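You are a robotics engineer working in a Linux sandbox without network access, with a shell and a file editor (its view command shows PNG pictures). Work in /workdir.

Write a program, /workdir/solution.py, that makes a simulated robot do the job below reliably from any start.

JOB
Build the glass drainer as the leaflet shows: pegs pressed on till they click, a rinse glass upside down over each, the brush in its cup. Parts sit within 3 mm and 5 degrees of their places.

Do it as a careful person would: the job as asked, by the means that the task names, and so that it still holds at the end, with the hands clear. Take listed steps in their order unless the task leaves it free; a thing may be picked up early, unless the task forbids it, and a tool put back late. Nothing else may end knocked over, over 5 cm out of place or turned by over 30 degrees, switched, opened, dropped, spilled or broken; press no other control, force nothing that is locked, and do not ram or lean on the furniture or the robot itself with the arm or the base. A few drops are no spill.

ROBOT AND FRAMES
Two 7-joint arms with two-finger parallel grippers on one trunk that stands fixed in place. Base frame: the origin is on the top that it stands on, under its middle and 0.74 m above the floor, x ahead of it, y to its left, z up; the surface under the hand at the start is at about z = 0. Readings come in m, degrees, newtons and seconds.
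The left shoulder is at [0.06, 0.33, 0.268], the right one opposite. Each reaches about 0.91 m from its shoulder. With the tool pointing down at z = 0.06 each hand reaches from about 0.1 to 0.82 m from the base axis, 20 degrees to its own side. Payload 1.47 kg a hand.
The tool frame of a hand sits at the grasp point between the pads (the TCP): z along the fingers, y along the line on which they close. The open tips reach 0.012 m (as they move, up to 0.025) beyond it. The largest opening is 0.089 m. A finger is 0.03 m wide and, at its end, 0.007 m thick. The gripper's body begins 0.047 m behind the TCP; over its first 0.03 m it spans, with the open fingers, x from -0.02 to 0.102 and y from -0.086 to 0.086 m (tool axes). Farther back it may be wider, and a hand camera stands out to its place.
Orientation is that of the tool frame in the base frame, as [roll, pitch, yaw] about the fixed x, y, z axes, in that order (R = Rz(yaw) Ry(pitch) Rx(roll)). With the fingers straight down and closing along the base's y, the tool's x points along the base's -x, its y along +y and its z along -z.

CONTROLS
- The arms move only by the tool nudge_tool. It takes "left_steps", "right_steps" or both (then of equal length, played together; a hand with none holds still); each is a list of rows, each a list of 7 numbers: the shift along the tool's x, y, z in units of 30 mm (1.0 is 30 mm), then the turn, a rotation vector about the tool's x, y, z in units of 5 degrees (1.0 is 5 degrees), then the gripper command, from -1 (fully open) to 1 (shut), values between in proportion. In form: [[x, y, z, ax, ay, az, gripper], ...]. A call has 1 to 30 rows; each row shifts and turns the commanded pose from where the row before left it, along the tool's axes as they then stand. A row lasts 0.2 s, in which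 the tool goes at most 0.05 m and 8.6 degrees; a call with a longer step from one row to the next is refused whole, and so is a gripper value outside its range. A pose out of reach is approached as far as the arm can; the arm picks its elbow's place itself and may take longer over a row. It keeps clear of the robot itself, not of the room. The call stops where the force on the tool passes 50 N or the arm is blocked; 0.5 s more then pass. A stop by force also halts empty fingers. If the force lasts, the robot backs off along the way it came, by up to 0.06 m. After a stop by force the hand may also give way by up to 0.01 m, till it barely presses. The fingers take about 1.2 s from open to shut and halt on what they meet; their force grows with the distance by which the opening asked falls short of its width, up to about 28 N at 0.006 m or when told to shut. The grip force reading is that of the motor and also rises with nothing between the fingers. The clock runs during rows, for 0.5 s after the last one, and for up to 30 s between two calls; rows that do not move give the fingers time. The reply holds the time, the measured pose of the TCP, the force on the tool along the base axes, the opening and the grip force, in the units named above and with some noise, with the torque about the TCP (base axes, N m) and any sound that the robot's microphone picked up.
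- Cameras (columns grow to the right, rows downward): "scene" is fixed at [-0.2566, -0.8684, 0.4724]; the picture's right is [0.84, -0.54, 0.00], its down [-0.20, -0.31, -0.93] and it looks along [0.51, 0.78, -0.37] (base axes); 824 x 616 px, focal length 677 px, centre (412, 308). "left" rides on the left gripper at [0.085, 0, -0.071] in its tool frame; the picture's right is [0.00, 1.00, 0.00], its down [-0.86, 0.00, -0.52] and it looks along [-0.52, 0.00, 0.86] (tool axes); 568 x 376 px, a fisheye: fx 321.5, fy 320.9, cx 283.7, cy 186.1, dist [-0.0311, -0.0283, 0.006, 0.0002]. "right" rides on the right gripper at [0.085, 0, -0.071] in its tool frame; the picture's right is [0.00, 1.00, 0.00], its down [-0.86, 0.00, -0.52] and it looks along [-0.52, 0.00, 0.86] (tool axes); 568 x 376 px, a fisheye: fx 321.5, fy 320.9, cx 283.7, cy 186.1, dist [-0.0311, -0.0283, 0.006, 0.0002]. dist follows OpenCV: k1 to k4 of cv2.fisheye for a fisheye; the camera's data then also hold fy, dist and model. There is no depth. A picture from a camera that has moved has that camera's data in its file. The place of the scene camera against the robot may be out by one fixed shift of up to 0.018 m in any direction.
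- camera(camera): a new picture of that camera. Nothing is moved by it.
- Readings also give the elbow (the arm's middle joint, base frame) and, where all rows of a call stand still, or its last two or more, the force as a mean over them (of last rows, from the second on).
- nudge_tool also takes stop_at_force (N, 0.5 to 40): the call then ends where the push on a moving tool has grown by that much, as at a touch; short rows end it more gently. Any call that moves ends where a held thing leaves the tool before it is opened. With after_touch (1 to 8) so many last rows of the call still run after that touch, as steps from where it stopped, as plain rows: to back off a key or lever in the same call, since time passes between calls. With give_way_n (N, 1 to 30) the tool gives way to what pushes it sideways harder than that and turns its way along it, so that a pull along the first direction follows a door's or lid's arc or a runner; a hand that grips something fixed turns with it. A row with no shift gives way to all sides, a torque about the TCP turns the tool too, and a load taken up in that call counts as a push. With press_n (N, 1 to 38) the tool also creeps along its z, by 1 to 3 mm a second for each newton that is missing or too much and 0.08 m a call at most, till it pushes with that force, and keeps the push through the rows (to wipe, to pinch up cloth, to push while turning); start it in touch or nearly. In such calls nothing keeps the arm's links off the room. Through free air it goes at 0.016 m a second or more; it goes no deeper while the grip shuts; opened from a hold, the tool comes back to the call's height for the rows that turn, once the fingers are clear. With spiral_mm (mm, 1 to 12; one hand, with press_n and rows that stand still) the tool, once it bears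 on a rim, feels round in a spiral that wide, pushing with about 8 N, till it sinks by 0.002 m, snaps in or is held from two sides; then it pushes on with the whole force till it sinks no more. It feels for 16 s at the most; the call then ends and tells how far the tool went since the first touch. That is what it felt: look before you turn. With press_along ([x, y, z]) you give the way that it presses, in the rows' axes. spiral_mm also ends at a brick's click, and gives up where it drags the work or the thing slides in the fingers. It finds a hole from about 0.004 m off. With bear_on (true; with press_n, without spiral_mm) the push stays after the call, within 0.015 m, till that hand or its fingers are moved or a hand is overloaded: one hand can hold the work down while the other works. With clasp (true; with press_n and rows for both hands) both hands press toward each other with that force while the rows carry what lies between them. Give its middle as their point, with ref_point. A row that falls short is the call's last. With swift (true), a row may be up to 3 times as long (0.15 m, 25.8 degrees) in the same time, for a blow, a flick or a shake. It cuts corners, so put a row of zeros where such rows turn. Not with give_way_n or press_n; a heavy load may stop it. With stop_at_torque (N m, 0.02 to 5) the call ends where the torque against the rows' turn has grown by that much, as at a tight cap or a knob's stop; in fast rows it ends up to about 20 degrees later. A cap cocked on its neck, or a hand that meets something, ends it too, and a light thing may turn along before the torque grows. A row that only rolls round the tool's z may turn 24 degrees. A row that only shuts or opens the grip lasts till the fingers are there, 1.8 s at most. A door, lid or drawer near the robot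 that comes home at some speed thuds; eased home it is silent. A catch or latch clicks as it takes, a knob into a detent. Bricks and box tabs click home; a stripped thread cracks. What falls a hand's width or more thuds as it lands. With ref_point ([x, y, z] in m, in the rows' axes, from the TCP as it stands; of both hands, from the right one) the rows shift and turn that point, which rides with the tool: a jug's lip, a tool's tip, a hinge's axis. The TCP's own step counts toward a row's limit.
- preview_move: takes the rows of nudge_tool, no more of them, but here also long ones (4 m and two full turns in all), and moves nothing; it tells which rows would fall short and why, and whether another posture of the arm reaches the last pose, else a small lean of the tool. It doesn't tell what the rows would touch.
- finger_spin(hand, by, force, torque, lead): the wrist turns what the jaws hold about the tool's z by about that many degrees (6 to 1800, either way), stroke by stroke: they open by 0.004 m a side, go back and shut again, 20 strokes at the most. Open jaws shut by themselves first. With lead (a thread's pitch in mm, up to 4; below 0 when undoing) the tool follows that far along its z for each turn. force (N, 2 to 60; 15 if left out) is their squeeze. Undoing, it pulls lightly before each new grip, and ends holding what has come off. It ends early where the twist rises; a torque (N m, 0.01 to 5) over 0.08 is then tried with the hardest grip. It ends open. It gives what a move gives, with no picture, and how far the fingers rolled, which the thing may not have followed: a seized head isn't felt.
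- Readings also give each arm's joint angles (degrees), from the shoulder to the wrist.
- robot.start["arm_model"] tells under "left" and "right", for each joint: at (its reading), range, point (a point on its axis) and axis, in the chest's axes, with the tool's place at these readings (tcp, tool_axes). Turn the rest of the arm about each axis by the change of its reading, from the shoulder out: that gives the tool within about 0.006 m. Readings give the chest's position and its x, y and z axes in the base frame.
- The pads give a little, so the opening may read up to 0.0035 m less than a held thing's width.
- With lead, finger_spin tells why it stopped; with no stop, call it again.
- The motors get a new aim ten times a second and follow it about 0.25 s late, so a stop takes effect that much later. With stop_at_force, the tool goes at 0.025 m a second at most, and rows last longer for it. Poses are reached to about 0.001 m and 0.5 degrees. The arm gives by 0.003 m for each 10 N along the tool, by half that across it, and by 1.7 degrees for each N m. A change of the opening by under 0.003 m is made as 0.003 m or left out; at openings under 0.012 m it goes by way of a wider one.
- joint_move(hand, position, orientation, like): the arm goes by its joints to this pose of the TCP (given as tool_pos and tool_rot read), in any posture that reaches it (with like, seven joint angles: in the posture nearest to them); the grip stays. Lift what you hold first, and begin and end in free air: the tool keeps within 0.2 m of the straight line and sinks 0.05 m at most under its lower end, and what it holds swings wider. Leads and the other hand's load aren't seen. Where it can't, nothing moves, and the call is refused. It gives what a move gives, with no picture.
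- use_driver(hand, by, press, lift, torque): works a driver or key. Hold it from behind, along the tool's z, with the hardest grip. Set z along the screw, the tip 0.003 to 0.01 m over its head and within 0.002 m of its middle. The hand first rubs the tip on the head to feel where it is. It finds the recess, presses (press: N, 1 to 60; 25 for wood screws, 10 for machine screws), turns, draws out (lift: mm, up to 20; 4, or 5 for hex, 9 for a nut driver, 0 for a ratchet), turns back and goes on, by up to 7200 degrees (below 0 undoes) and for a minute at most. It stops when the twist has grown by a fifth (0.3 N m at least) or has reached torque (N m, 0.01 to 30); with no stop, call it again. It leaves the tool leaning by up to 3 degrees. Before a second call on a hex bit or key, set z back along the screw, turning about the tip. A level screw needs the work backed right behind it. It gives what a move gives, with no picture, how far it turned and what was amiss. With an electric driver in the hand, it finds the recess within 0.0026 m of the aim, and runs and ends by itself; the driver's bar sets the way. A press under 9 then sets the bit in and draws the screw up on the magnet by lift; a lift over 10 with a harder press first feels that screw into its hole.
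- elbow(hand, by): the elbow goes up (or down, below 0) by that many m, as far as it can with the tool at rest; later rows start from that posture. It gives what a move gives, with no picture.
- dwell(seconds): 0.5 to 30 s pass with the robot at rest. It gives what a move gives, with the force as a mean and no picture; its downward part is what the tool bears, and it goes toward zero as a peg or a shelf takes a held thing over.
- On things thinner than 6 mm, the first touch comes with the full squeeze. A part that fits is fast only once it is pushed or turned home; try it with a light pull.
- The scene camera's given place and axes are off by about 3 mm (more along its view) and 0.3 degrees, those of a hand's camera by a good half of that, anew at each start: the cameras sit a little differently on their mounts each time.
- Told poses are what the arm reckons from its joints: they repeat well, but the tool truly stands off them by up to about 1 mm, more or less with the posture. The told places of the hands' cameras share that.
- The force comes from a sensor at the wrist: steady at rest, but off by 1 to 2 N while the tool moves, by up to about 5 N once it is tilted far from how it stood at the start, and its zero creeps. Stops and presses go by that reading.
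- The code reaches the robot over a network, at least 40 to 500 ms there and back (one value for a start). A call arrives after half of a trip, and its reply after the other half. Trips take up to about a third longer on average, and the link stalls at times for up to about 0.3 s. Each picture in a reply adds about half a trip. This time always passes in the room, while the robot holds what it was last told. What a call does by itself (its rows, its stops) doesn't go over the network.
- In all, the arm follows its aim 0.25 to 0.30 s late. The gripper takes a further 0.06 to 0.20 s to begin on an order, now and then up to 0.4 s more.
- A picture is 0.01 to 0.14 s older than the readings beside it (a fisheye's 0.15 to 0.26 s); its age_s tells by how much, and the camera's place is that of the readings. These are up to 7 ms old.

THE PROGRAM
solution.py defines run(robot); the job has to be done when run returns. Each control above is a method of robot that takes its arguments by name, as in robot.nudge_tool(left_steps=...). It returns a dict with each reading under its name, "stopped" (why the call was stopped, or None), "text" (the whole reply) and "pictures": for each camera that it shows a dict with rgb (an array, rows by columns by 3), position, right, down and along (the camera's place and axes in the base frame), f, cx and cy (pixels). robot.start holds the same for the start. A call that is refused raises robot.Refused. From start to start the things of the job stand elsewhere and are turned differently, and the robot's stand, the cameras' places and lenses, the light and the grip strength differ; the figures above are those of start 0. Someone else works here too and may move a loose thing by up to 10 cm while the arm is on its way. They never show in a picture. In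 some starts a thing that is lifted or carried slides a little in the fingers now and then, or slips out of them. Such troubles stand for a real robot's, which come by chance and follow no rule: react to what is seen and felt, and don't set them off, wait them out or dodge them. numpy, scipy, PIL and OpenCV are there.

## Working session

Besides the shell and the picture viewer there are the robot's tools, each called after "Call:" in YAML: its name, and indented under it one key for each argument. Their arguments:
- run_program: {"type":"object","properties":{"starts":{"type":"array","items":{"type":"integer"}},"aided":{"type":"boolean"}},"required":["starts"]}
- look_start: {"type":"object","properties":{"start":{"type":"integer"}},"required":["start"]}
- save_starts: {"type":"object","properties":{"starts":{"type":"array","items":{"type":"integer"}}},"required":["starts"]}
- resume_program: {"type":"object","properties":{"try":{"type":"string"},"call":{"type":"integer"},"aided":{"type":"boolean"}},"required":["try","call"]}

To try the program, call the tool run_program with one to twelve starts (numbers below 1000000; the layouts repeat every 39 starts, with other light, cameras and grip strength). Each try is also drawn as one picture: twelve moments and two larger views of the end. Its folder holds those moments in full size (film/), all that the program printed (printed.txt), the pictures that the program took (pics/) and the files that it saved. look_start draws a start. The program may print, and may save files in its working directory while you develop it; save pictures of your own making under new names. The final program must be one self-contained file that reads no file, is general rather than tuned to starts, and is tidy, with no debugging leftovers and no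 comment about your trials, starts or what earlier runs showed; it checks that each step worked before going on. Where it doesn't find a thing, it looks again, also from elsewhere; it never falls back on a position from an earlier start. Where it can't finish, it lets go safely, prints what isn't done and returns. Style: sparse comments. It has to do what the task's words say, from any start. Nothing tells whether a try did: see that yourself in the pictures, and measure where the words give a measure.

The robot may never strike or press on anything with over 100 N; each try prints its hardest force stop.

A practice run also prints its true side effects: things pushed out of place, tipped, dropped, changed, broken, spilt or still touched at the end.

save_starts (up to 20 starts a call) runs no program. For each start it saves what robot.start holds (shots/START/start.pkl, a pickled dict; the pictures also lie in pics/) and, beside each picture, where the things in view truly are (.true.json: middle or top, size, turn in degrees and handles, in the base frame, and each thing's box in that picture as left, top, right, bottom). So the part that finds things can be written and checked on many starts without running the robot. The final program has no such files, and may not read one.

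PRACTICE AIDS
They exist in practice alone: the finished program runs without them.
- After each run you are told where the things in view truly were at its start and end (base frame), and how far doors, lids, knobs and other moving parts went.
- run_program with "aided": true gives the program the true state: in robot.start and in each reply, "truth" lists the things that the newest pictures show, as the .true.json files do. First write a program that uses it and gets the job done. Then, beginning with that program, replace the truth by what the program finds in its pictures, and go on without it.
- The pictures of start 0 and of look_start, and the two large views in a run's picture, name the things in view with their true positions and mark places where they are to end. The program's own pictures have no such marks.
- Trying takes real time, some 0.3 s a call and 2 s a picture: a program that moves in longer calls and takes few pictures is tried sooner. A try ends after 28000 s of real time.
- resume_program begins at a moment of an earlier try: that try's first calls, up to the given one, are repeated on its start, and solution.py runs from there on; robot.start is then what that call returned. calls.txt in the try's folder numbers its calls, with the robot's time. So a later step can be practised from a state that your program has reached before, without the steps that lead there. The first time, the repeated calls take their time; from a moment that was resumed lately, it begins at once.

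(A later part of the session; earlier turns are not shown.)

View /workdir/view/t.jpg

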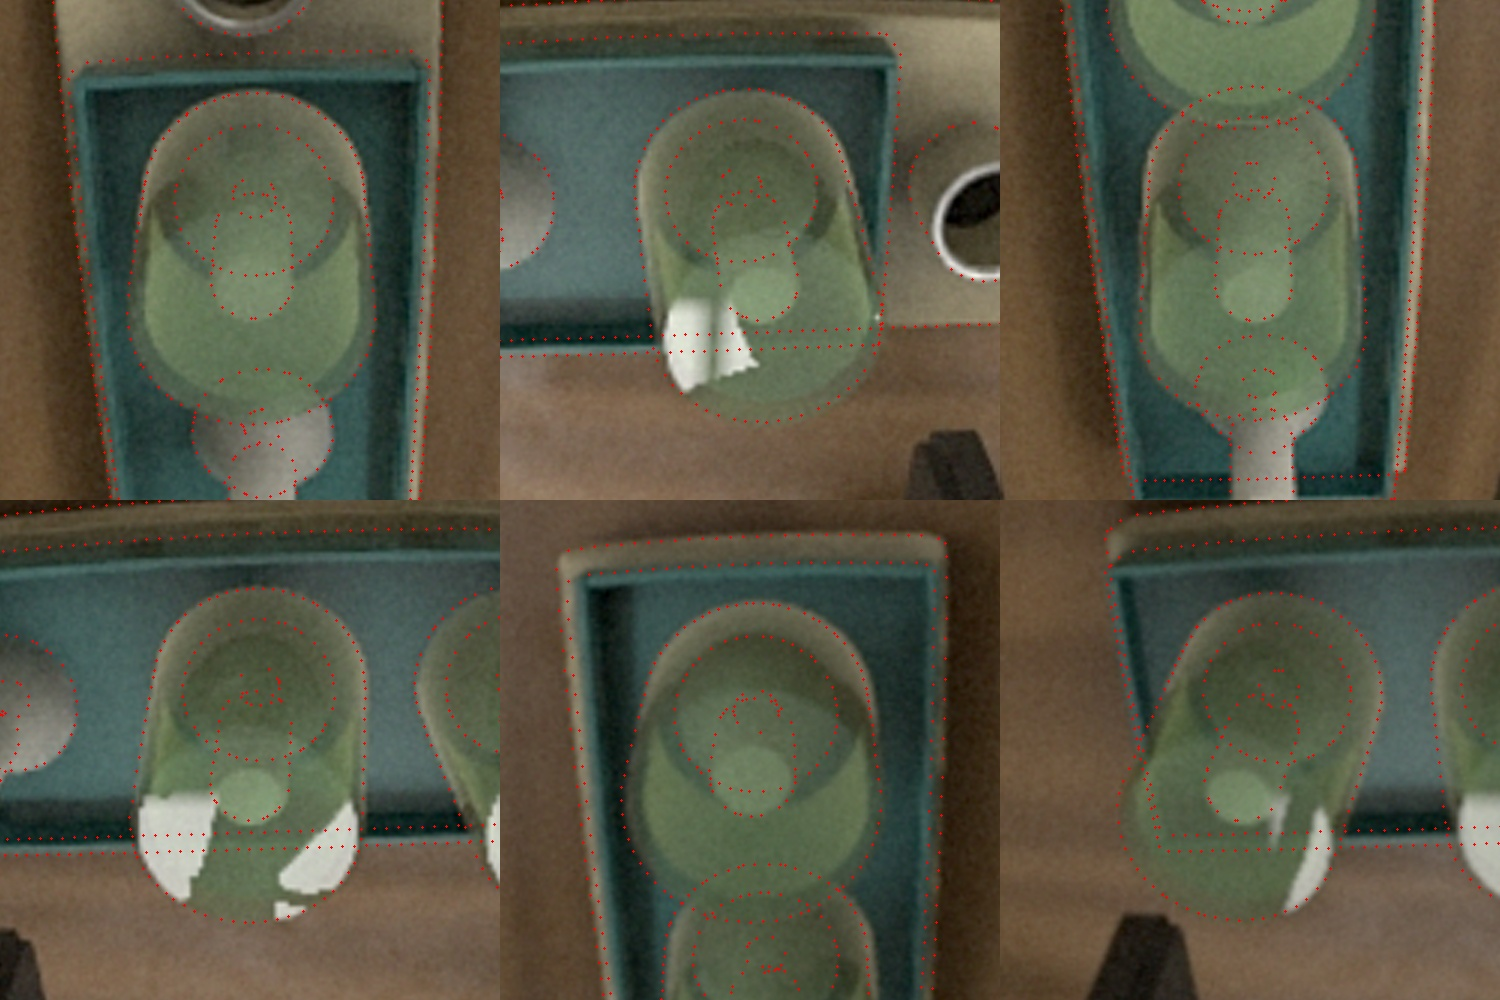

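```bash
cd /workdir && wc -l src/*.py dev/*.py && cat src/10_math.py src/20_kin.py src/30_parts.py
```

```text
    91 src/10_math.py
    88 src/20_kin.py
   191 src/30_parts.py
   135 src/40_space.py
   141 src/50_plan.py
   199 src/55_ways.py
   208 src/60_view.py
   155 src/65_body.py
   298 src/70_fit.py
   131 src/75_sight.py
   200 src/80_job.py
    19 dev/brush.py
    18 dev/bundle.py
    36 dev/caps.py
    75 dev/data.py
    30 dev/det.py
    22 dev/fk0.py
    44 dev/geo.py
   114 dev/hook_log.py
    22 dev/hook_x.py
    26 dev/insp.py
   179 dev/k.py
    39 dev/layouts.py
    39 dev/mini.py
    16 dev/mont.py
    37 dev/offline.py
    28 dev/resid.py
    16 dev/resid2.py
    16 dev/resid3.py
     9 dev/sheet.py
    35 dev/single.py
    10 dev/top.py
  2667 total
import itertools

import cv2
import numpy as np
from scipy.spatial import ConvexHull
from scipy.spatial.transform import Rotation

X, Y, Z = np.eye(3)
HANDS = ("left", "right")
rad, deg, norm = np.radians, np.degrees, np.linalg.norm


# ---------------------------------------------------------------- poses

def other(hand):
    return "right" if hand == "left" else "left"


def unit(v):
    return v / (norm(v, axis=-1, keepdims=True) + 1e-12)


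def wrap(a):
    return (a + np.pi) % (2 * np.pi) - np.pi


def rot(axis, angle):
    """Rotation matrices about base axis 0, 1 or 2, for any array of angles."""
    c, s = np.cos(angle), np.sin(angle)
    i, j = (axis + 1) % 3, (axis + 2) % 3
    R = np.zeros(np.shape(angle) + (3, 3))
    R[..., axis, axis] = 1
    R[..., i, i] = R[..., j, j] = c
    R[..., i, j], R[..., j, i] = -s, s
    return R


def pose(p=(0, 0, 0), R=np.eye(3)):
    T = np.zeros(np.broadcast_shapes(np.shape(p)[:-1], np.shape(R)[:-2]) + (4, 4))
    T[..., :3, :3], T[..., :3, 3], T[..., 3, 3] = R, p, 1
    return T


def turn(axis, degrees):
    return pose(R=rot(axis, rad(degrees)))


def spin(rotvec):
    return pose(R=Rotation.from_rotvec(rotvec).as_matrix())


def inv(T):
    return np.linalg.inv(T)


def apply(T, points):
    return np.asarray(points) @ T[:3, :3].T + T[:3, 3]


def rotvec(T):
    return Rotation.from_matrix(T[..., :3, :3]).as_rotvec()


def gap(A, B):
    """Distance and angle (degrees) between two poses."""
    return norm(A[:3, 3] - B[:3, 3]), deg(norm(rotvec(inv(A) @ B)))


def between(A, B, t):
    return pose(A[:3, 3] + t * (B[:3, 3] - A[:3, 3]), (A @ spin(t * rotvec(inv(A) @ B)))[:3, :3])


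def heading(v):
    return deg(np.arctan2(v[1], v[0]))


def lean(T):
    """Degrees between a pose's z axis and the vertical."""
    return deg(np.arccos(np.clip(T[2, 2], -1, 1)))


def swing(a, b):
    """The least turn that takes direction a to direction b."""
    axis = np.cross(a, b)
    if norm(axis) < 1e-9:
        axis = np.cross(a, X if abs(a[0]) < 0.9 else Y)
    return spin(unit(axis) * np.arccos(np.clip(unit(a) @ unit(b), -1, 1)))


DOWN = turn(0, 180)


# ---------------------------------------------------------------- arm kinematics

SHOULDER = {"left": np.array([0.06, 0.33, 0.268]), "right": np.array([0.06, -0.33, 0.268])}
LINK_SHIFT = np.array([(0, 0, 0), (0, 0, 0), (0, -0.293, 0), (0.0525, 0, 0),
                       (0.0775, -0.3425, 0), (0, 0, 0), (0.076, 0.097, 0)])
LINK_TWIST = rot(0, rad([0, -90, 90, 90, 90, 90, -90]))
TOOL_LENGTH = 0.1498
JOINT_SIGN = {"left": np.array([-1, 1, -1, -1, -1, 1, -1]), "right": np.array([1, 1, 1, -1, 1, 1, 1])}
JOINT_ZERO = np.array([0, 0, 0, 180, 0, 0, 0])
Q_MIN = rad([-175, -116, -175, -1, -175, -95, -175])
Q_MAX = rad([175, 118, 175, 157, 175, 178, 175])


def from_reading(hand, angles):
    return rad(JOINT_SIGN[hand] * np.array(angles) + JOINT_ZERO)


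def to_reading(hand, q):
    return (deg(q) - JOINT_ZERO) * JOINT_SIGN[hand]


def link_poses(hand, q):
    """Poses (..., 7, 4, 4) of six links and the tool."""
    steps = pose(LINK_SHIFT, LINK_TWIST @ rot(2, q))
    steps[..., 0, :3, 3] = SHOULDER[hand]
    for i in range(1, 7):
        steps[..., i, :, :] = steps[..., i - 1, :, :] @ steps[..., i, :, :]
    steps[..., 6, :3, 3] += TOOL_LENGTH * steps[..., 6, :3, 2]
    return steps


def tool_pose(hand, q):
    return link_poses(hand, q)[..., 6, :, :]


def jacobian(links):
    axes, points = links[..., :3, 2], links[..., :3, 3]
    return np.concatenate([np.cross(axes, points[..., 6:, :] - points), axes], -1).swapaxes(-1, -2)


def postures(hand, T, step=4.0, margin=8.0):
    """All postures for the tool poses T (n, 4, 4), swept over the last joint: (pose index, joints)."""
    q7 = rad(np.arange(-174, 175, step))
    R6 = T[:, None, :3, :3] @ (rot(2, -q7) @ LINK_TWIST[6].T)
    span = (T[:, :3, 3] - TOOL_LENGTH * T[:, :3, 2] - SHOULDER[hand])[:, None] - R6 @ LINK_SHIFT[6]
    up, out, drop, fore = 0.293, 0.0525, 0.0775, 0.3425
    a, b = 2 * (out * drop - up * fore), 2 * (out * fore + up * drop)
    cos = ((span ** 2).sum(-1) - up ** 2 - out ** 2 - drop ** 2 - fore ** 2) / np.hypot(a, b)
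    q4 = np.arctan2(b, a) - np.arccos(np.clip(cos, -1, 1))
    side = drop + out * np.cos(q4) + up * np.sin(q4)
    along = fore + out * np.sin(q4) - up * np.cos(q4)
    local = np.einsum("nkij,nki->nkj", R6, span)
    n, k = np.nonzero((abs(cos) < 1) & (abs(local[..., 2]) < side))
    q4, side, along, local, R6, q7 = q4[n, k], side[n, k], along[n, k], local[n, k], R6[n, k], q7[k]
    found = []
    first = np.arcsin(local[:, 2] / side)
    for q5 in (first, wrap(np.pi - first)):
        q6 = wrap(np.arctan2(along, side * np.cos(q5)) - np.arctan2(local[:, 1], local[:, 0]))
        wrist = LINK_TWIST[3] @ rot(2, q4) @ LINK_TWIST[4] @ rot(2, q5) @ LINK_TWIST[5] @ rot(2, q6)
        R3 = R6 @ wrist.swapaxes(1, 2)
        q1, q3 = np.arctan2(R3[:, 1, 2], R3[:, 0, 2]), np.arctan2(R3[:, 2, 1], -R3[:, 2, 0])
        q2 = np.arccos(np.clip(R3[:, 2, 2], -1, 1))
        found.append(np.stack([q1, q2, q3, q4, q5, q6, q7], 1))
        found.append(np.stack([wrap(q1 + np.pi), -q2, wrap(q3 + np.pi), q4, q5, q6, q7], 1))
    q, n = np.concatenate(found), np.tile(n, 4)
    keep = within_limits(q, margin)
    return n[keep], q[keep]


def within_limits(q, margin):
    return ((q > Q_MIN + rad(margin)) & (q < Q_MAX - rad(margin))).all(-1)


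def follow(hand, q, T):
    """Postures (n, 7) near q that reach the poses T, and whether they do."""
    q = np.array(q)
    for _ in range(7):
        links = link_poses(hand, q)
        tool = links[:, 6]
        error = np.concatenate([T[..., :3, 3] - tool[:, :3, 3], rotvec(T @ inv(tool))], 1)
        if abs(error).max() < 2e-5:
            break
        J = jacobian(links)
        step = J.swapaxes(1, 2) @ np.linalg.solve(J @ J.swapaxes(1, 2) + 1e-5 * np.eye(6), error[..., None])
        q += np.clip(step[..., 0], -0.3, 0.3)
    return q, abs(error).max(1) < 3e-4


# ---------------------------------------------------------------- the kit (m; origins at the foot's middle)

BASE_TOP, PAN_FLOOR, PAN_X = 0.022, 0.0035, -0.022
PINS, PIN_TOP = (-0.092, -0.022, 0.048), 0.046
CUP_X, CUP_TOP = 0.1125, 0.048
LEAFLET = pose([0, -0.02, 0.1325]) @ turn(0, 60)


def box(x, y, z0, z1, bevel=0.0):
    corners = np.array(list(itertools.product((-1, 1), repeat=3)))
    halves = np.array([x, y, (z1 - z0) / 2]) - bevel * (1 - np.eye(3))
    return np.unique((corners * halves[:, None]).reshape(-1, 3), axis=0) + (z0 + z1) / 2 * Z


def lathe(*profile, x=0.0):
    a = np.linspace(0, 2 * np.pi, 32, endpoint=False)
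    return np.concatenate([np.stack([x + r * np.cos(a), r * np.sin(a), z + 0 * a], 1) for z, r in profile])


class Piece:
    """A convex piece of a thing as the cameras see it, or a hole in it."""

    def __init__(self, colour, points, hole=False):
        hull = ConvexHull(points)
        self.colour, self.points, self.hole = colour, points, hole
        self.centre = points.mean(0)
        self.radius = norm(points - self.centre, axis=1).max()
        self.planes = hull.equations
        face, corner = np.nonzero(hull.neighbors > np.arange(len(hull.neighbors))[:, None])
        self.faces = np.array([face, hull.neighbors[face, corner]])
        self.edges = points[[hull.simplices[face, (corner + i) % 3] for i in (1, 2)]]
        ends = np.cumsum(norm(self.edges[0] - self.edges[1], axis=1))
        a, b = self.edges[:, np.searchsorted(ends, np.linspace(0, ends[-1], 32))]
        share = np.resize([0, 0.5, 1, 0.25, 0, 1, 0.75], (32, 1))
        self.inner = self.centre + 0.86 * (a + share * (b - a) - self.centre)

    def outline(self, eye, spacing):
        """Points of the outline seen from the eye, and the way out at each."""
        facing = self.planes[:, :3] @ eye + self.planes[:, 3] > 0
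        a, b = self.edges[:, facing[self.faces[0]] != facing[self.faces[1]]]
        lengths = norm(np.cross(b - a, unit(a - eye)), axis=1)
        ends = np.cumsum(lengths)
        at = np.arange(0.5 * spacing, lengths.sum(), spacing)
        k = np.searchsorted(ends, at)
        points = b[k] + (a - b)[k] * ((ends[k] - at) / lengths[k])[:, None]
        out = unit(np.cross((b - a)[k], points - eye))
        return points, out * np.sign(((points - self.centre) * out).sum(1))[:, None] * (-1 if self.hole else 1)

    def met(self, eye, rays):
        """At what multiple of each ray from the eye the piece is met; infinite where it is missed."""
        at = np.full(len(rays), np.inf)
        near = norm(np.cross(unit(rays), self.centre - eye), axis=1) < self.radius
        slope = rays[near] @ self.planes[:, :3].T + 1e-12
        t = -(self.planes[:, :3] @ eye + self.planes[:, 3]) / slope
        enter, leave = np.where(slope < 0, t, 0).max(1), np.where(slope > 0, t, np.inf).min(1)
        at[near] = np.where(enter < leave, enter, np.inf)
        return at


SHAPES = {
    "base": [Piece("cream", box(0.136, 0.0483, 0.003, BASE_TOP, 0.0012)),
             Piece("pale", lathe((BASE_TOP, 0.0175), (CUP_TOP, 0.0175), x=CUP_X))],
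    "pan": [Piece("teal", box(0.108, 0.0422, 0, 0.017))]
           + [Piece("teal", lathe((0.0015, 0.0056), (0.002, 0.0056), x=x - PAN_X), hole=True) for x in PINS],
    "peg": [Piece("pale", lathe((0, 0.02), (0.003, 0.0202), (0.021, 0.009))),
            Piece("pale", lathe((0.021, 0.0089), (0.052, 0.0086), (0.055, 0.007), (0.056, 0.005)))],
    "glass": [Piece("green", lathe((0, 0.022), (0.002, 0.0238), (0.0723, 0.0284)))],
    "brush": [Piece("pale", lathe((0.072, 0.012), (0.078, 0.016), (0.112, 0.016), (0.120, 0.010))),
              Piece("tan", lathe((0, 0.011), (0.004, 0.0125), (0.062, 0.0128)))],
    "leaflet": [Piece("solid", apply(LEAFLET, box(0.21, 0.153, -0.002, 0.002))),
                Piece("solid", box(0.21, 0.096, 0, 0.003))],
}

# Solids that the arms keep off: pose, half sizes, and the radius added round the z axis.
SOLIDS = {
    "base": [(pose([0, 0, 0.011]), (0.136, 0.048, 0.011), 0), (pose([CUP_X, 0, 0.03]), (0, 0, 0.018), 0.018),
             (pose([PAN_X, 0, 0.03]), (0.07, 0, 0.018), 0.005)],
    "pan": [(pose([0, 0, 0.0085]), (0.108, 0.042, 0.0085), 0)],
    "peg": [(pose([0, 0, 0.008]), (0, 0, 0.008), 0.0195), (pose([0, 0, 0.036]), (0, 0, 0.02), 0.009)],
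    "glass": [(pose([0, 0, 0.015]), (0, 0, 0.015), 0.0255), (pose([0, 0, 0.051]), (0, 0, 0.021), 0.0285)],
    "brush": [(pose([0, 0, 0.06]), (0, 0, 0.06), 0.016)],
    "leaflet": [(LEAFLET, (0.212, 0.155, 0.005), 0), (pose([0, 0.05, 0.08]), (0.21, 0.05, 0.08), 0),
                (pose([0, 0, 0.002]), (0.21, 0.096, 0.002), 0)],
    "trunk": [(pose([0, 0, 0.045]), (0, 0, 0.045), 0.052), (pose([-0.015, 0, 0.105]), (0.1, 0.035, 0.02), 0),
              (pose([-0.127, 0, 0.6]) @ turn(1, -14.3), (0, 0, 0.52), 0.026)],
    "pedestal": [(pose([0, 0, 0.08]), (0, 0, 0.08), 0.049), (pose([0, 0, 0.005]), (0, 0, 0.005), 0.064),
                 (pose([-0.07, 0, 0.035]), (0.04, 0.028, 0.022), 0)],
}

# Balls (x, y, z, radius) that stand for a thing while it is carried.
BALLS = {
    "pan": np.array([(x, y, 0.0085, 0.013) for x in np.linspace(-0.099, 0.099, 7) for y in (-0.033, 0, 0.033)]),
    "peg": np.array([(0, 0, 0.006, 0.02), (0, 0, 0.03, 0.011), (0, 0, 0.048, 0.011)]),
    "glass": np.array([(0, 0, 0.014, 0.027), (0, 0, 0.036, 0.028), (0, 0, 0.06, 0.031)]),
    "brush": np.array([(0, 0, z, 0.017) for z in np.linspace(0.008, 0.11, 6)]),
}
MIDDLE = {"base": 0.009, "pan": 0.0085, "peg": 0.028, "glass": 0.036, "brush": 0.06, "leaflet": 0.13}

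# The ways in which a thing can rest on the bench, as its lean in degrees.
RESTS = {"base": (0,), "leaflet": (0,), "pan": (0,), "peg": (102.5, 0), "glass": (0, 180, 86), "brush": (0, 88)}

# Where the parts go, in the base's frame and in the leaflet's order.
SEATS = {
    "pan": [pose([PAN_X, 0, BASE_TOP])],
    "peg": [pose([x, 0, BASE_TOP + PAN_FLOOR]) for x in PINS],
    "glass": [pose([x, 0, BASE_TOP + PAN_FLOOR + 0.072]) @ DOWN for x in PINS],
    "brush": [pose([CUP_X, 0, BASE_TOP])],
}


def lowest(kind, T):
    return min((piece.points @ T[2, :3]).min() for piece in SHAPES[kind]) + T[2, 3]


def resting(kind, tilt, xy=(0, 0), yaw=0.0):
    """Pose of a thing that rests on the bench with its middle over xy."""
    T = turn(2, yaw) @ turn(1, tilt) @ pose([0, 0, -MIDDLE[kind]])
    return pose([xy[0], xy[1], -lowest(kind, T) if tilt else MIDDLE[kind]]) @ T


class Thing:
    def __init__(self, kind, T):
        self.kind, self.T, self.seat = kind, T, None

    @property
    def middle(self):
        return apply(self.T, MIDDLE[self.kind] * Z)

    @property
    def rest(self):
        return min(RESTS[self.kind], key=lambda tilt: abs(tilt - lean(self.T)))


# ---------------------------------------------------------------- grips

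FULL_OPENING = 0.089


def tip_reach(opening):
    """How far the fingertips stand beyond the TCP."""
    return np.sqrt(0.055 ** 2 - (opening / 2 - 0.009) ** 2) - 0.030


class Grip:
    """The tool's pose in a part's frame, the width held, the opening to come with and a cost."""

    def __init__(self, tips, width, opening, cost):
        self.T = tips @ pose(-tip_reach(width) * Z)
        self.width, self.opening, self.cost = width, opening, cost


def end_grips(at, facing, width, opening, tilts):
    """Grips along a round part's axis; a tilt above 0 lifts the hand camera."""
    return [Grip(pose(at * Z) @ facing @ turn(1, -t), width, opening, abs(t) / 20) for t in tilts]


def side_grips(kind, tilt, at, height, width, opening, tilts):
    """Grips across a lying part, the fingers' lowest corner at this height over the bench."""
    T = resting(kind, tilt)
    found = []
    for t, yaw in itertools.product(tilts, (0, 180)):
        tips = turn(1, t) @ turn(2, yaw) @ DOWN
        tips[:3, 3] = apply(T, at * Z)[0] - 0.004 * np.sin(rad(t)), 0, height + 0.0145 * abs(np.sin(rad(t)))
        found.append(Grip(inv(T) @ tips, width, opening, abs(t) / 60))
    return found


def pan_grips():
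    found = []
    for t, yaw in itertools.product((0, 15, -15, 30, -30), (0, 180)):
        lift = 0.0145 * abs(np.sin(rad(t)))
        facing = turn(2, yaw) @ DOWN @ turn(1, -t)
        for x in (0, -0.03, 0.03):
            cost = abs(t) / 15 + abs(x) * 40
            found.append(Grip(pose([x, 0, 0.002 + lift]) @ facing, 0.084, FULL_OPENING, cost))
    return found


GRIPS = {
    ("pan", 0): pan_grips(),
    ("peg", 0): end_grips(0.026, DOWN, 0.017, 0.045, (0,)) + end_grips(0.032, DOWN, 0.017, 0.045, (15, -15, 25)),
    ("peg", 102.5): side_grips("peg", 102.5, 0.042, 0.0015, 0.017, 0.04, (35, 25, 15, 0, -15, 45, 55)),
    ("glass", 0): end_grips(0.048, DOWN, 0.056, 0.08, (0,)) + end_grips(0.053, DOWN, 0.056, 0.08, (15, -15, 30, -30)),
    ("glass", 180): end_grips(0.028, np.eye(4), 0.05, 0.074, (0,))
                    + end_grips(0.023, np.eye(4), 0.05, 0.074, (15, -15, 25, -25)),
    ("glass", 86): side_grips("glass", 86, 0.056, 0.014, 0.056, 0.08, (0, 20, -20)),
    ("brush", 0): end_grips(0.088, DOWN, 0.032, 0.06, (0,)) + end_grips(0.092, DOWN, 0.032, 0.06, (15, -15, 30, -30, 45)),
    ("brush", 88): side_grips("brush", 88, 0.04, 0.003, 0.026, 0.05, (0, 20, -20)),
}
```

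```bash
cd /workdir && cat src/40_space.py src/50_plan.py
```

```text
# ---------------------------------------------------------------- the robot's shape and free space

# Capsules of the right arm (link, end, end, radius); the left arm is its mirror image.
CAPSULES = [
    (0, (0, 0, -0.08), (0, -0.012, 0), 0.051), (0, (0, 0.03, 0), (0, 0.03, 0), 0.05),
    (1, (0, 0, 0.075), (0, -0.11, 0.075), 0.051), (1, (0, -0.11, 0.035), (0, -0.11, 0), 0.049),
    (1, (0, -0.15, 0), (0, -0.19, 0), 0.048),
    (2, (0.017, 0.004, -0.067), (0.0525, 0.012, 0), 0.048), (2, (0.0525, -0.03, 0), (0.0525, -0.03, 0), 0.047),
    (3, (0, 0, 0.075), (0.0775, -0.07, 0.075), 0.047), (3, (0.0775, -0.07, 0.037), (0.0775, -0.07, 0), 0.046),
    (3, (0.0775, -0.105, 0), (0.0775, -0.175, 0), 0.044),
    (4, (0, 0, -0.135), (0, 0.06, -0.06), 0.04), (4, (0, 0.06, -0.03), (0, 0.06, 0), 0.039),
    (5, (0, 0, -0.02), (0, 0, 0.02), 0.041), (5, (0.04, 0, 0), (0.08, -0.004, 0), 0.042),
    (5, (0.076, 0.04, 0), (0.076, 0.075, 0), 0.041),
]
PALM = np.array([(0, y, -0.07, 0.03) for y in (-0.03, 0, 0.03)]
                + [(0, y, z, r) for y in (-0.02, 0.02) for z, r in ((-0.1, 0.038), (-0.13, 0.041))]
                + [(0, y, -0.16, 0.015) for y in (-0.042, 0.042)]
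                + [(-0.045, 0, z, 0.023) for z in (-0.094, -0.111)]
                + [(0.092, 0, -0.083, 0.023), (0.066, 0, -0.104, 0.013), (0.046, 0, -0.117, 0.013)])


def arm_balls(hand):
    links, balls = [], []
    for link, a, b, radius in CAPSULES:
        mirror = np.ones(3)
        mirror[1 + link % 2] = -1 if hand == "left" else 1
        for p in np.linspace(a, b, 1 + int(np.ceil(norm(np.subtract(a, b)) / 0.042))):
            links.append(link)
            balls.append([*(p * mirror), radius])
    return np.array(links), np.array(balls)


ARM_BALLS = {hand: arm_balls(hand) for hand in HANDS}


def hand_balls(opening):
    y, tip = opening / 2, tip_reach(opening)
    finger = [(x, y + 0.0035, tip - back, 0.0045) for x in (-0.011, 0, 0.011) for back in (0.0045, 0.016)]
    finger += [(x, y + 0.006, tip - 0.03, 0.007) for x in (-0.009, 0.009)]
    finger += [(0, y + 0.016, tip - 0.052, 0.016), (0, y + 0.03, tip - 0.064, 0.013),
               (0, y / 2 + 0.04, tip / 2 - 0.079, 0.013)]
    return np.concatenate([PALM, finger, np.array(finger) * (1, -1, 1, 1)])


def move_balls(T, balls):
    """Balls (m, 4) placed by the poses T (n, 4, 4): (n, m, 4)."""
    centres = balls[:, :3] @ T[:, :3, :3].swapaxes(1, 2) + T[:, None, :3, 3]
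    return np.concatenate([centres, np.broadcast_to(balls[:, 3:], centres.shape[:2] + (1,))], 2)


def link_balls(hand, links):
    index, balls = ARM_BALLS[hand]
    frames = links[:, index]
    centres = np.einsum("nmij,mj->nmi", frames[..., :3, :3], balls[:, :3]) + frames[..., :3, 3]
    return np.concatenate([centres, np.broadcast_to(balls[:, 3:], centres.shape[:2] + (1,))], 2)


def body_balls(hand, q, tool_balls):
    links = link_poses(hand, q)
    return np.concatenate([link_balls(hand, links), move_balls(links[:, 6], tool_balls)], 1)


def ball_gaps(a, b):
    """Gaps between each ball of a (..., m, 4) and each of b (..., k, 4)."""
    pa, pb = a[..., :3], b[..., :3]
    squares = (pa ** 2).sum(-1)[..., None] + (pb ** 2).sum(-1)[..., None, :] - 2 * pa @ pb.swapaxes(-1, -2)
    return np.sqrt(np.maximum(squares, 0)) - a[..., 3:] - b[..., None, :, 3]


class Solids:
    def __init__(self, things):
        items = [(inv(thing.T @ T), half, radius) for thing in things for T, half, radius in SOLIDS[thing.kind]]
        self.rows = np.concatenate([T[:3] for T, _, _ in items]).astype(np.float32)
        self.half = np.array([half for _, half, _ in items], np.float32)
        self.radius = np.array([radius for _, _, radius in items], np.float32)

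    def distance(self, points):
        local = points.astype(np.float32) @ self.rows[:, :3].T + self.rows[:, 3]
        out = abs(local.reshape(points.shape[:-1] + (-1, 3))) - self.half
        wide = np.hypot(np.maximum(out[..., 0], 0), np.maximum(out[..., 1], 0)) - self.radius
        return np.hypot(np.maximum(wide, 0), np.maximum(out[..., 2], 0)).min(-1)


FIXTURES = [Thing("trunk", np.eye(4))] + [Thing("pedestal", pose(SHOULDER[h] * (1, 1, 0))) for h in HANDS]
FIXTURE_BALLS = np.array([(*SHOULDER[h][:2], z, 0.055) for h in HANDS for z in (0.01, 0.05, 0.1, 0.15)]
                         + [(0, 0, z, 0.055) for z in (0.02, 0.06)]
                         + [(x, 0, 0.105, 0.04) for x in np.linspace(-0.1, 0.07, 5)]
                         + [(0.026 - 0.255 * z, 0, z, 0.028) for z in np.arange(0.14, 0.7, 0.03)])


class Space:
    """How much room one arm has, with a given opening and load, among the things and the other arm."""

    def __init__(self, world, hand, opening, load=None, skip=(), neighbour=None):
        self.world, self.hand = world, hand
        self.fingers = hand_balls(opening)
        self.load = np.zeros((0, 4)) if load is None else load
        self.solids = Solids(FIXTURES + [t for t in world.things if t not in skip])
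        if neighbour is None:
            neighbour = np.array([(*(SHOULDER[other(hand)] + z * Z), 0.06) for z in np.arange(-0.08, 0.25, 0.04)])
        self.neighbour = neighbour

    def gaps(self, balls):
        near = np.minimum(self.solids.distance(balls[..., :3]), self.world.beyond(balls[..., :3])) - balls[..., 3]
        return np.minimum(near, ball_gaps(balls, self.neighbour).min(-1))

    def hand_room(self, T):
        """Room round the hand alone; fingertips may come down to the bench."""
        balls = move_balls(T, self.fingers)
        over = balls[..., 2] - balls[..., 3] + np.where(balls[..., 3] < 0.005, 0.05, 0.002)
        return np.minimum(self.gaps(balls), over).min(1)

    def arm_room(self, links):
        """Room round the links, and between the hand and its own arm."""
        index = ARM_BALLS[self.hand][0]
        arm = link_balls(self.hand, links)
        outer = arm[:, index >= 1]
        room = np.minimum(self.gaps(outer[:, 2:]).min(1), (outer[..., 2] - outer[..., 3]).min(1))
        tool = move_balls(links[:, 6], np.concatenate([self.fingers[self.fingers[:, 3] > 0.006], self.load]))
        room = np.minimum(room, ball_gaps(arm[:, index <= 3], tool).min((1, 2)))
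        room = np.minimum(room, ball_gaps(arm[:, index == 4], tool).min((1, 2)) + 0.012)
        room = np.minimum(room, ball_gaps(arm[:, index <= 1], arm[:, index >= 4]).min((1, 2)))
        room = np.minimum(room, ball_gaps(arm[:, index == 0], arm[:, index == 3]).min((1, 2)))
        return np.minimum(room, ball_gaps(arm[:, index <= 1], self.neighbour).min((1, 2)))

    def room(self, q):
        """Room round everything that moves in free air; a load also has to stay over the bench."""
        links = link_poses(self.hand, q)
        balls = move_balls(links[:, 6], np.concatenate([self.fingers, self.load]))
        room = np.minimum(self.gaps(balls), balls[..., 2] - balls[..., 3]).min(1)
        if len(self.load):
            room = np.minimum(room, self.world.inside(balls[:, -1, :3]))
        return np.minimum(room, self.arm_room(links))


# ---------------------------------------------------------------- planning

HAND_ROOM, ARM_ROOM, TRAVEL_ROOM, TRAVEL_HEIGHT = 0.005, 0.016, 0.026, 0.135
JOINT_PACE = np.array([1.0, 1.0, 0.8, 0.8, 0.5, 0.5, 0.25])


def strain(q):
    """Cost of postures: low for an elbow that is up, with all joints well inside their ranges."""
    edge = np.minimum(q - Q_MIN, Q_MAX - q)
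    cost = (np.maximum(0, 1 - edge / rad(25)) ** 2).sum(-1) * 1.5
    cost += 0.5 * q[..., 2] ** 2 + 0.15 * q[..., 4] ** 2 + 0.6 * np.maximum(0, -q[..., 1] - 0.5) ** 2
    cost += 1.5 * np.maximum(0, abs(q[..., 0]) - 1.7) ** 2
    return cost + 1.5 * np.maximum(0, 1 - abs(q[..., 5]) / rad(30)) ** 2 + 1.0 * (q[..., 5] < 0)


def effort(a, b):
    return norm((a - b) * JOINT_PACE, axis=-1)


class Reach:
    """A tool pose, the hover pose from which a straight move gets there, and the postures at both."""

    def __init__(self, index, T, hover, q, q_hover, cost):
        self.index, self.T, self.hover, self.q, self.q_hover, self.cost = index, T, hover, q, q_hover, cost


def reaches(space, T, back, costs=0.0, near=None, count=1, step=4.0, each=1):
    """The best few ways to reach any of the tool poses T, each coming from T shifted by back."""
    back, costs = np.broadcast_to(back, (len(T), 3)), np.broadcast_to(costs, len(T))
    stages = (0.25, 0.5, 0.75, 1.0) if back.any() else ()
    index = np.nonzero(norm(T[:, :3, 3] - 0.247 * T[:, :3, 2] - SHOULDER[space.hand], axis=1) < 0.735)[0]
    if not len(index):
        return []
    room = np.min([space.hand_room(pose(back[index] * s) @ T[index]) for s in (0, *stages)], 0)
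    index, room = index[room > HAND_ROOM], room[room > HAND_ROOM]
    n, q = postures(space.hand, T[index], step)
    cost = costs[index[n]] + strain(q) + 2.5 * np.maximum(0, 1 - room[n] / 0.03) ** 2
    if near is not None:
        cost += 0.25 * effort(q, near)
    order = np.argsort(cost)
    order = order[cost[order] < cost.min(initial=0) + 9]
    found, used = [], np.zeros(len(T), int)
    while len(order) and len(found) < count:
        batch, order = order[:120], order[120:]
        room = space.arm_room(link_poses(space.hand, q[batch]))
        batch, room = batch[room > ARM_ROOM], room[room > ARM_ROOM]
        at, good, which = q[batch], np.ones(len(batch), bool), index[n[batch]]
        if not len(batch):
            continue
        for s in stages:
            after, reached = follow(space.hand, at, pose(back[which] * s) @ T[which])
            room = np.minimum(room, space.arm_room(link_poses(space.hand, after)))
            good &= reached & within_limits(after, 6) & (abs(after - at).max(1) < rad(16))
            at = after
        good &= (room > ARM_ROOM) & (space.room(at) > 0.012)
        total = cost[batch] + 1.5 * np.maximum(0, 1 - room / 0.05) ** 2
        for i in np.argsort(total):
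            k = which[i]
            if good[i] and used[k] < each:
                used[k] += 1
                found.append(Reach(k, T[k], pose(back[k]) @ T[k], q[batch[i]], at[i], total[i]))
        order = order[used[index[n[order]]] < each]
    return sorted(found, key=lambda r: r.cost)[:count]


def line(a, b):
    return np.linspace(a, b, 2 + int(effort(a, b) / 0.035))


def route(space, start, goal, rng):
    """Postures to pass on the way from start to goal, above the parts on the bench where it can; or None."""
    def height(q):
        balls = move_balls(tool_pose(space.hand, q), np.concatenate([space.fingers, space.load]))
        return (balls[..., 2] - balls[..., 3]).min(1)

    def free(a, b, floor=0.0):
        q = line(a, b)
        need = np.minimum(ends[0] - 0.002 + 0.08 * effort(q, start), ends[1] - 0.002 + 0.08 * effort(q, goal))
        need = np.minimum(need, TRAVEL_ROOM)
        parts = (np.s_[len(q) // 8::6], np.s_[:])
        return height(q).min() > floor and all((space.room(q[s]) > need[s]).all() for s in parts)

    def raised(q):
        missing = TRAVEL_HEIGHT - height(q[None])[0]
        for lift in (missing + 0.03, missing, missing / 2) if missing > 0.01 else ():
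            up, reached = follow(space.hand, q[None], pose(lift * Z)[None] @ tool_pose(space.hand, q))
            if reached[0] and within_limits(up[0], 6) and free(q, up[0]):
                return up[0]
        return q

    def shortened(path, floor):
        out, i = [] if a is start else [a], 0
        while i < len(path) - 1:
            i = next((j for j in range(len(path) - 1, i + 1, -1) if free(path[i], path[j], floor)), i + 1)
            out.append(path[i])
        return out if b is goal else out + [goal]

    ends = space.room(np.array([start, goal]))
    if gap(*tool_pose(space.hand, np.array([start, goal])))[0] < 0.1 and free(start, goal):
        return [goal]
    a, b = raised(start), raised(goal)
    floor = min(TRAVEL_HEIGHT, *height(np.array([a, b]))) - 0.015
    if free(a, b, floor):
        return shortened([a, b], floor)
    low, high = Q_MIN + rad(10), Q_MAX - rad(10)
    spread = np.linspace(0.1, 0.6, 400)[:, None] / np.sqrt(JOINT_PACE)
    vias = np.clip(a + (b - a) * rng.uniform(0.2, 0.8, (400, 1)) + rng.normal(size=(400, 7)) * spread, low, high)
    vias = vias[space.room(vias) > TRAVEL_ROOM + 0.01]
    length = effort(vias, a) + effort(vias, b) + 2 * tool_pose(space.hand, vias)[:, 2, 3]
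    for via in vias[np.argsort(length)[:60]]:
        if free(a, via, floor) and free(via, b, floor):
            return shortened([a, via, b], floor)
    trees = [([a], [None]), ([b], [None])]
    for i in range(900):
        aim = np.clip((a + b) / 2 + rng.normal(size=7) * (0.5 + i / 600) / np.sqrt(JOINT_PACE), low, high)
        for side, longest in ((i % 2, 0.5), (1 - i % 2, 9.0)):
            nodes, parents = trees[side]
            k = int(np.argmin(effort(np.array(nodes), aim)))
            aim = nodes[k] + (aim - nodes[k]) * min(1, longest / (effort(aim, nodes[k]) + 1e-9))
            if not free(nodes[k], aim, floor / 2):
                break
            nodes.append(aim)
            parents.append(k)
        else:
            halves = []
            for nodes, parents in trees:
                k, half = len(nodes) - 1, []
                while k is not None:
                    half.append(nodes[k])
                    k = parents[k]
                halves.append(half)
            return shortened(halves[0][::-1] + halves[1][1:], floor / 2)
    return None


def legs(a, b):
    """A joint-space line cut into pieces short enough for joint_move to keep the posture."""
    longest = rad([40, 35, 45, 35, 45, 40, 90] if min(a[5], b[5]) > rad(10) else [16, 16, 20, 16, 24, 20, 40])
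    count = max(1, int(np.ceil((abs(b - a) / longest).max())))
    return np.linspace(a, b, count + 1)[1:]
```

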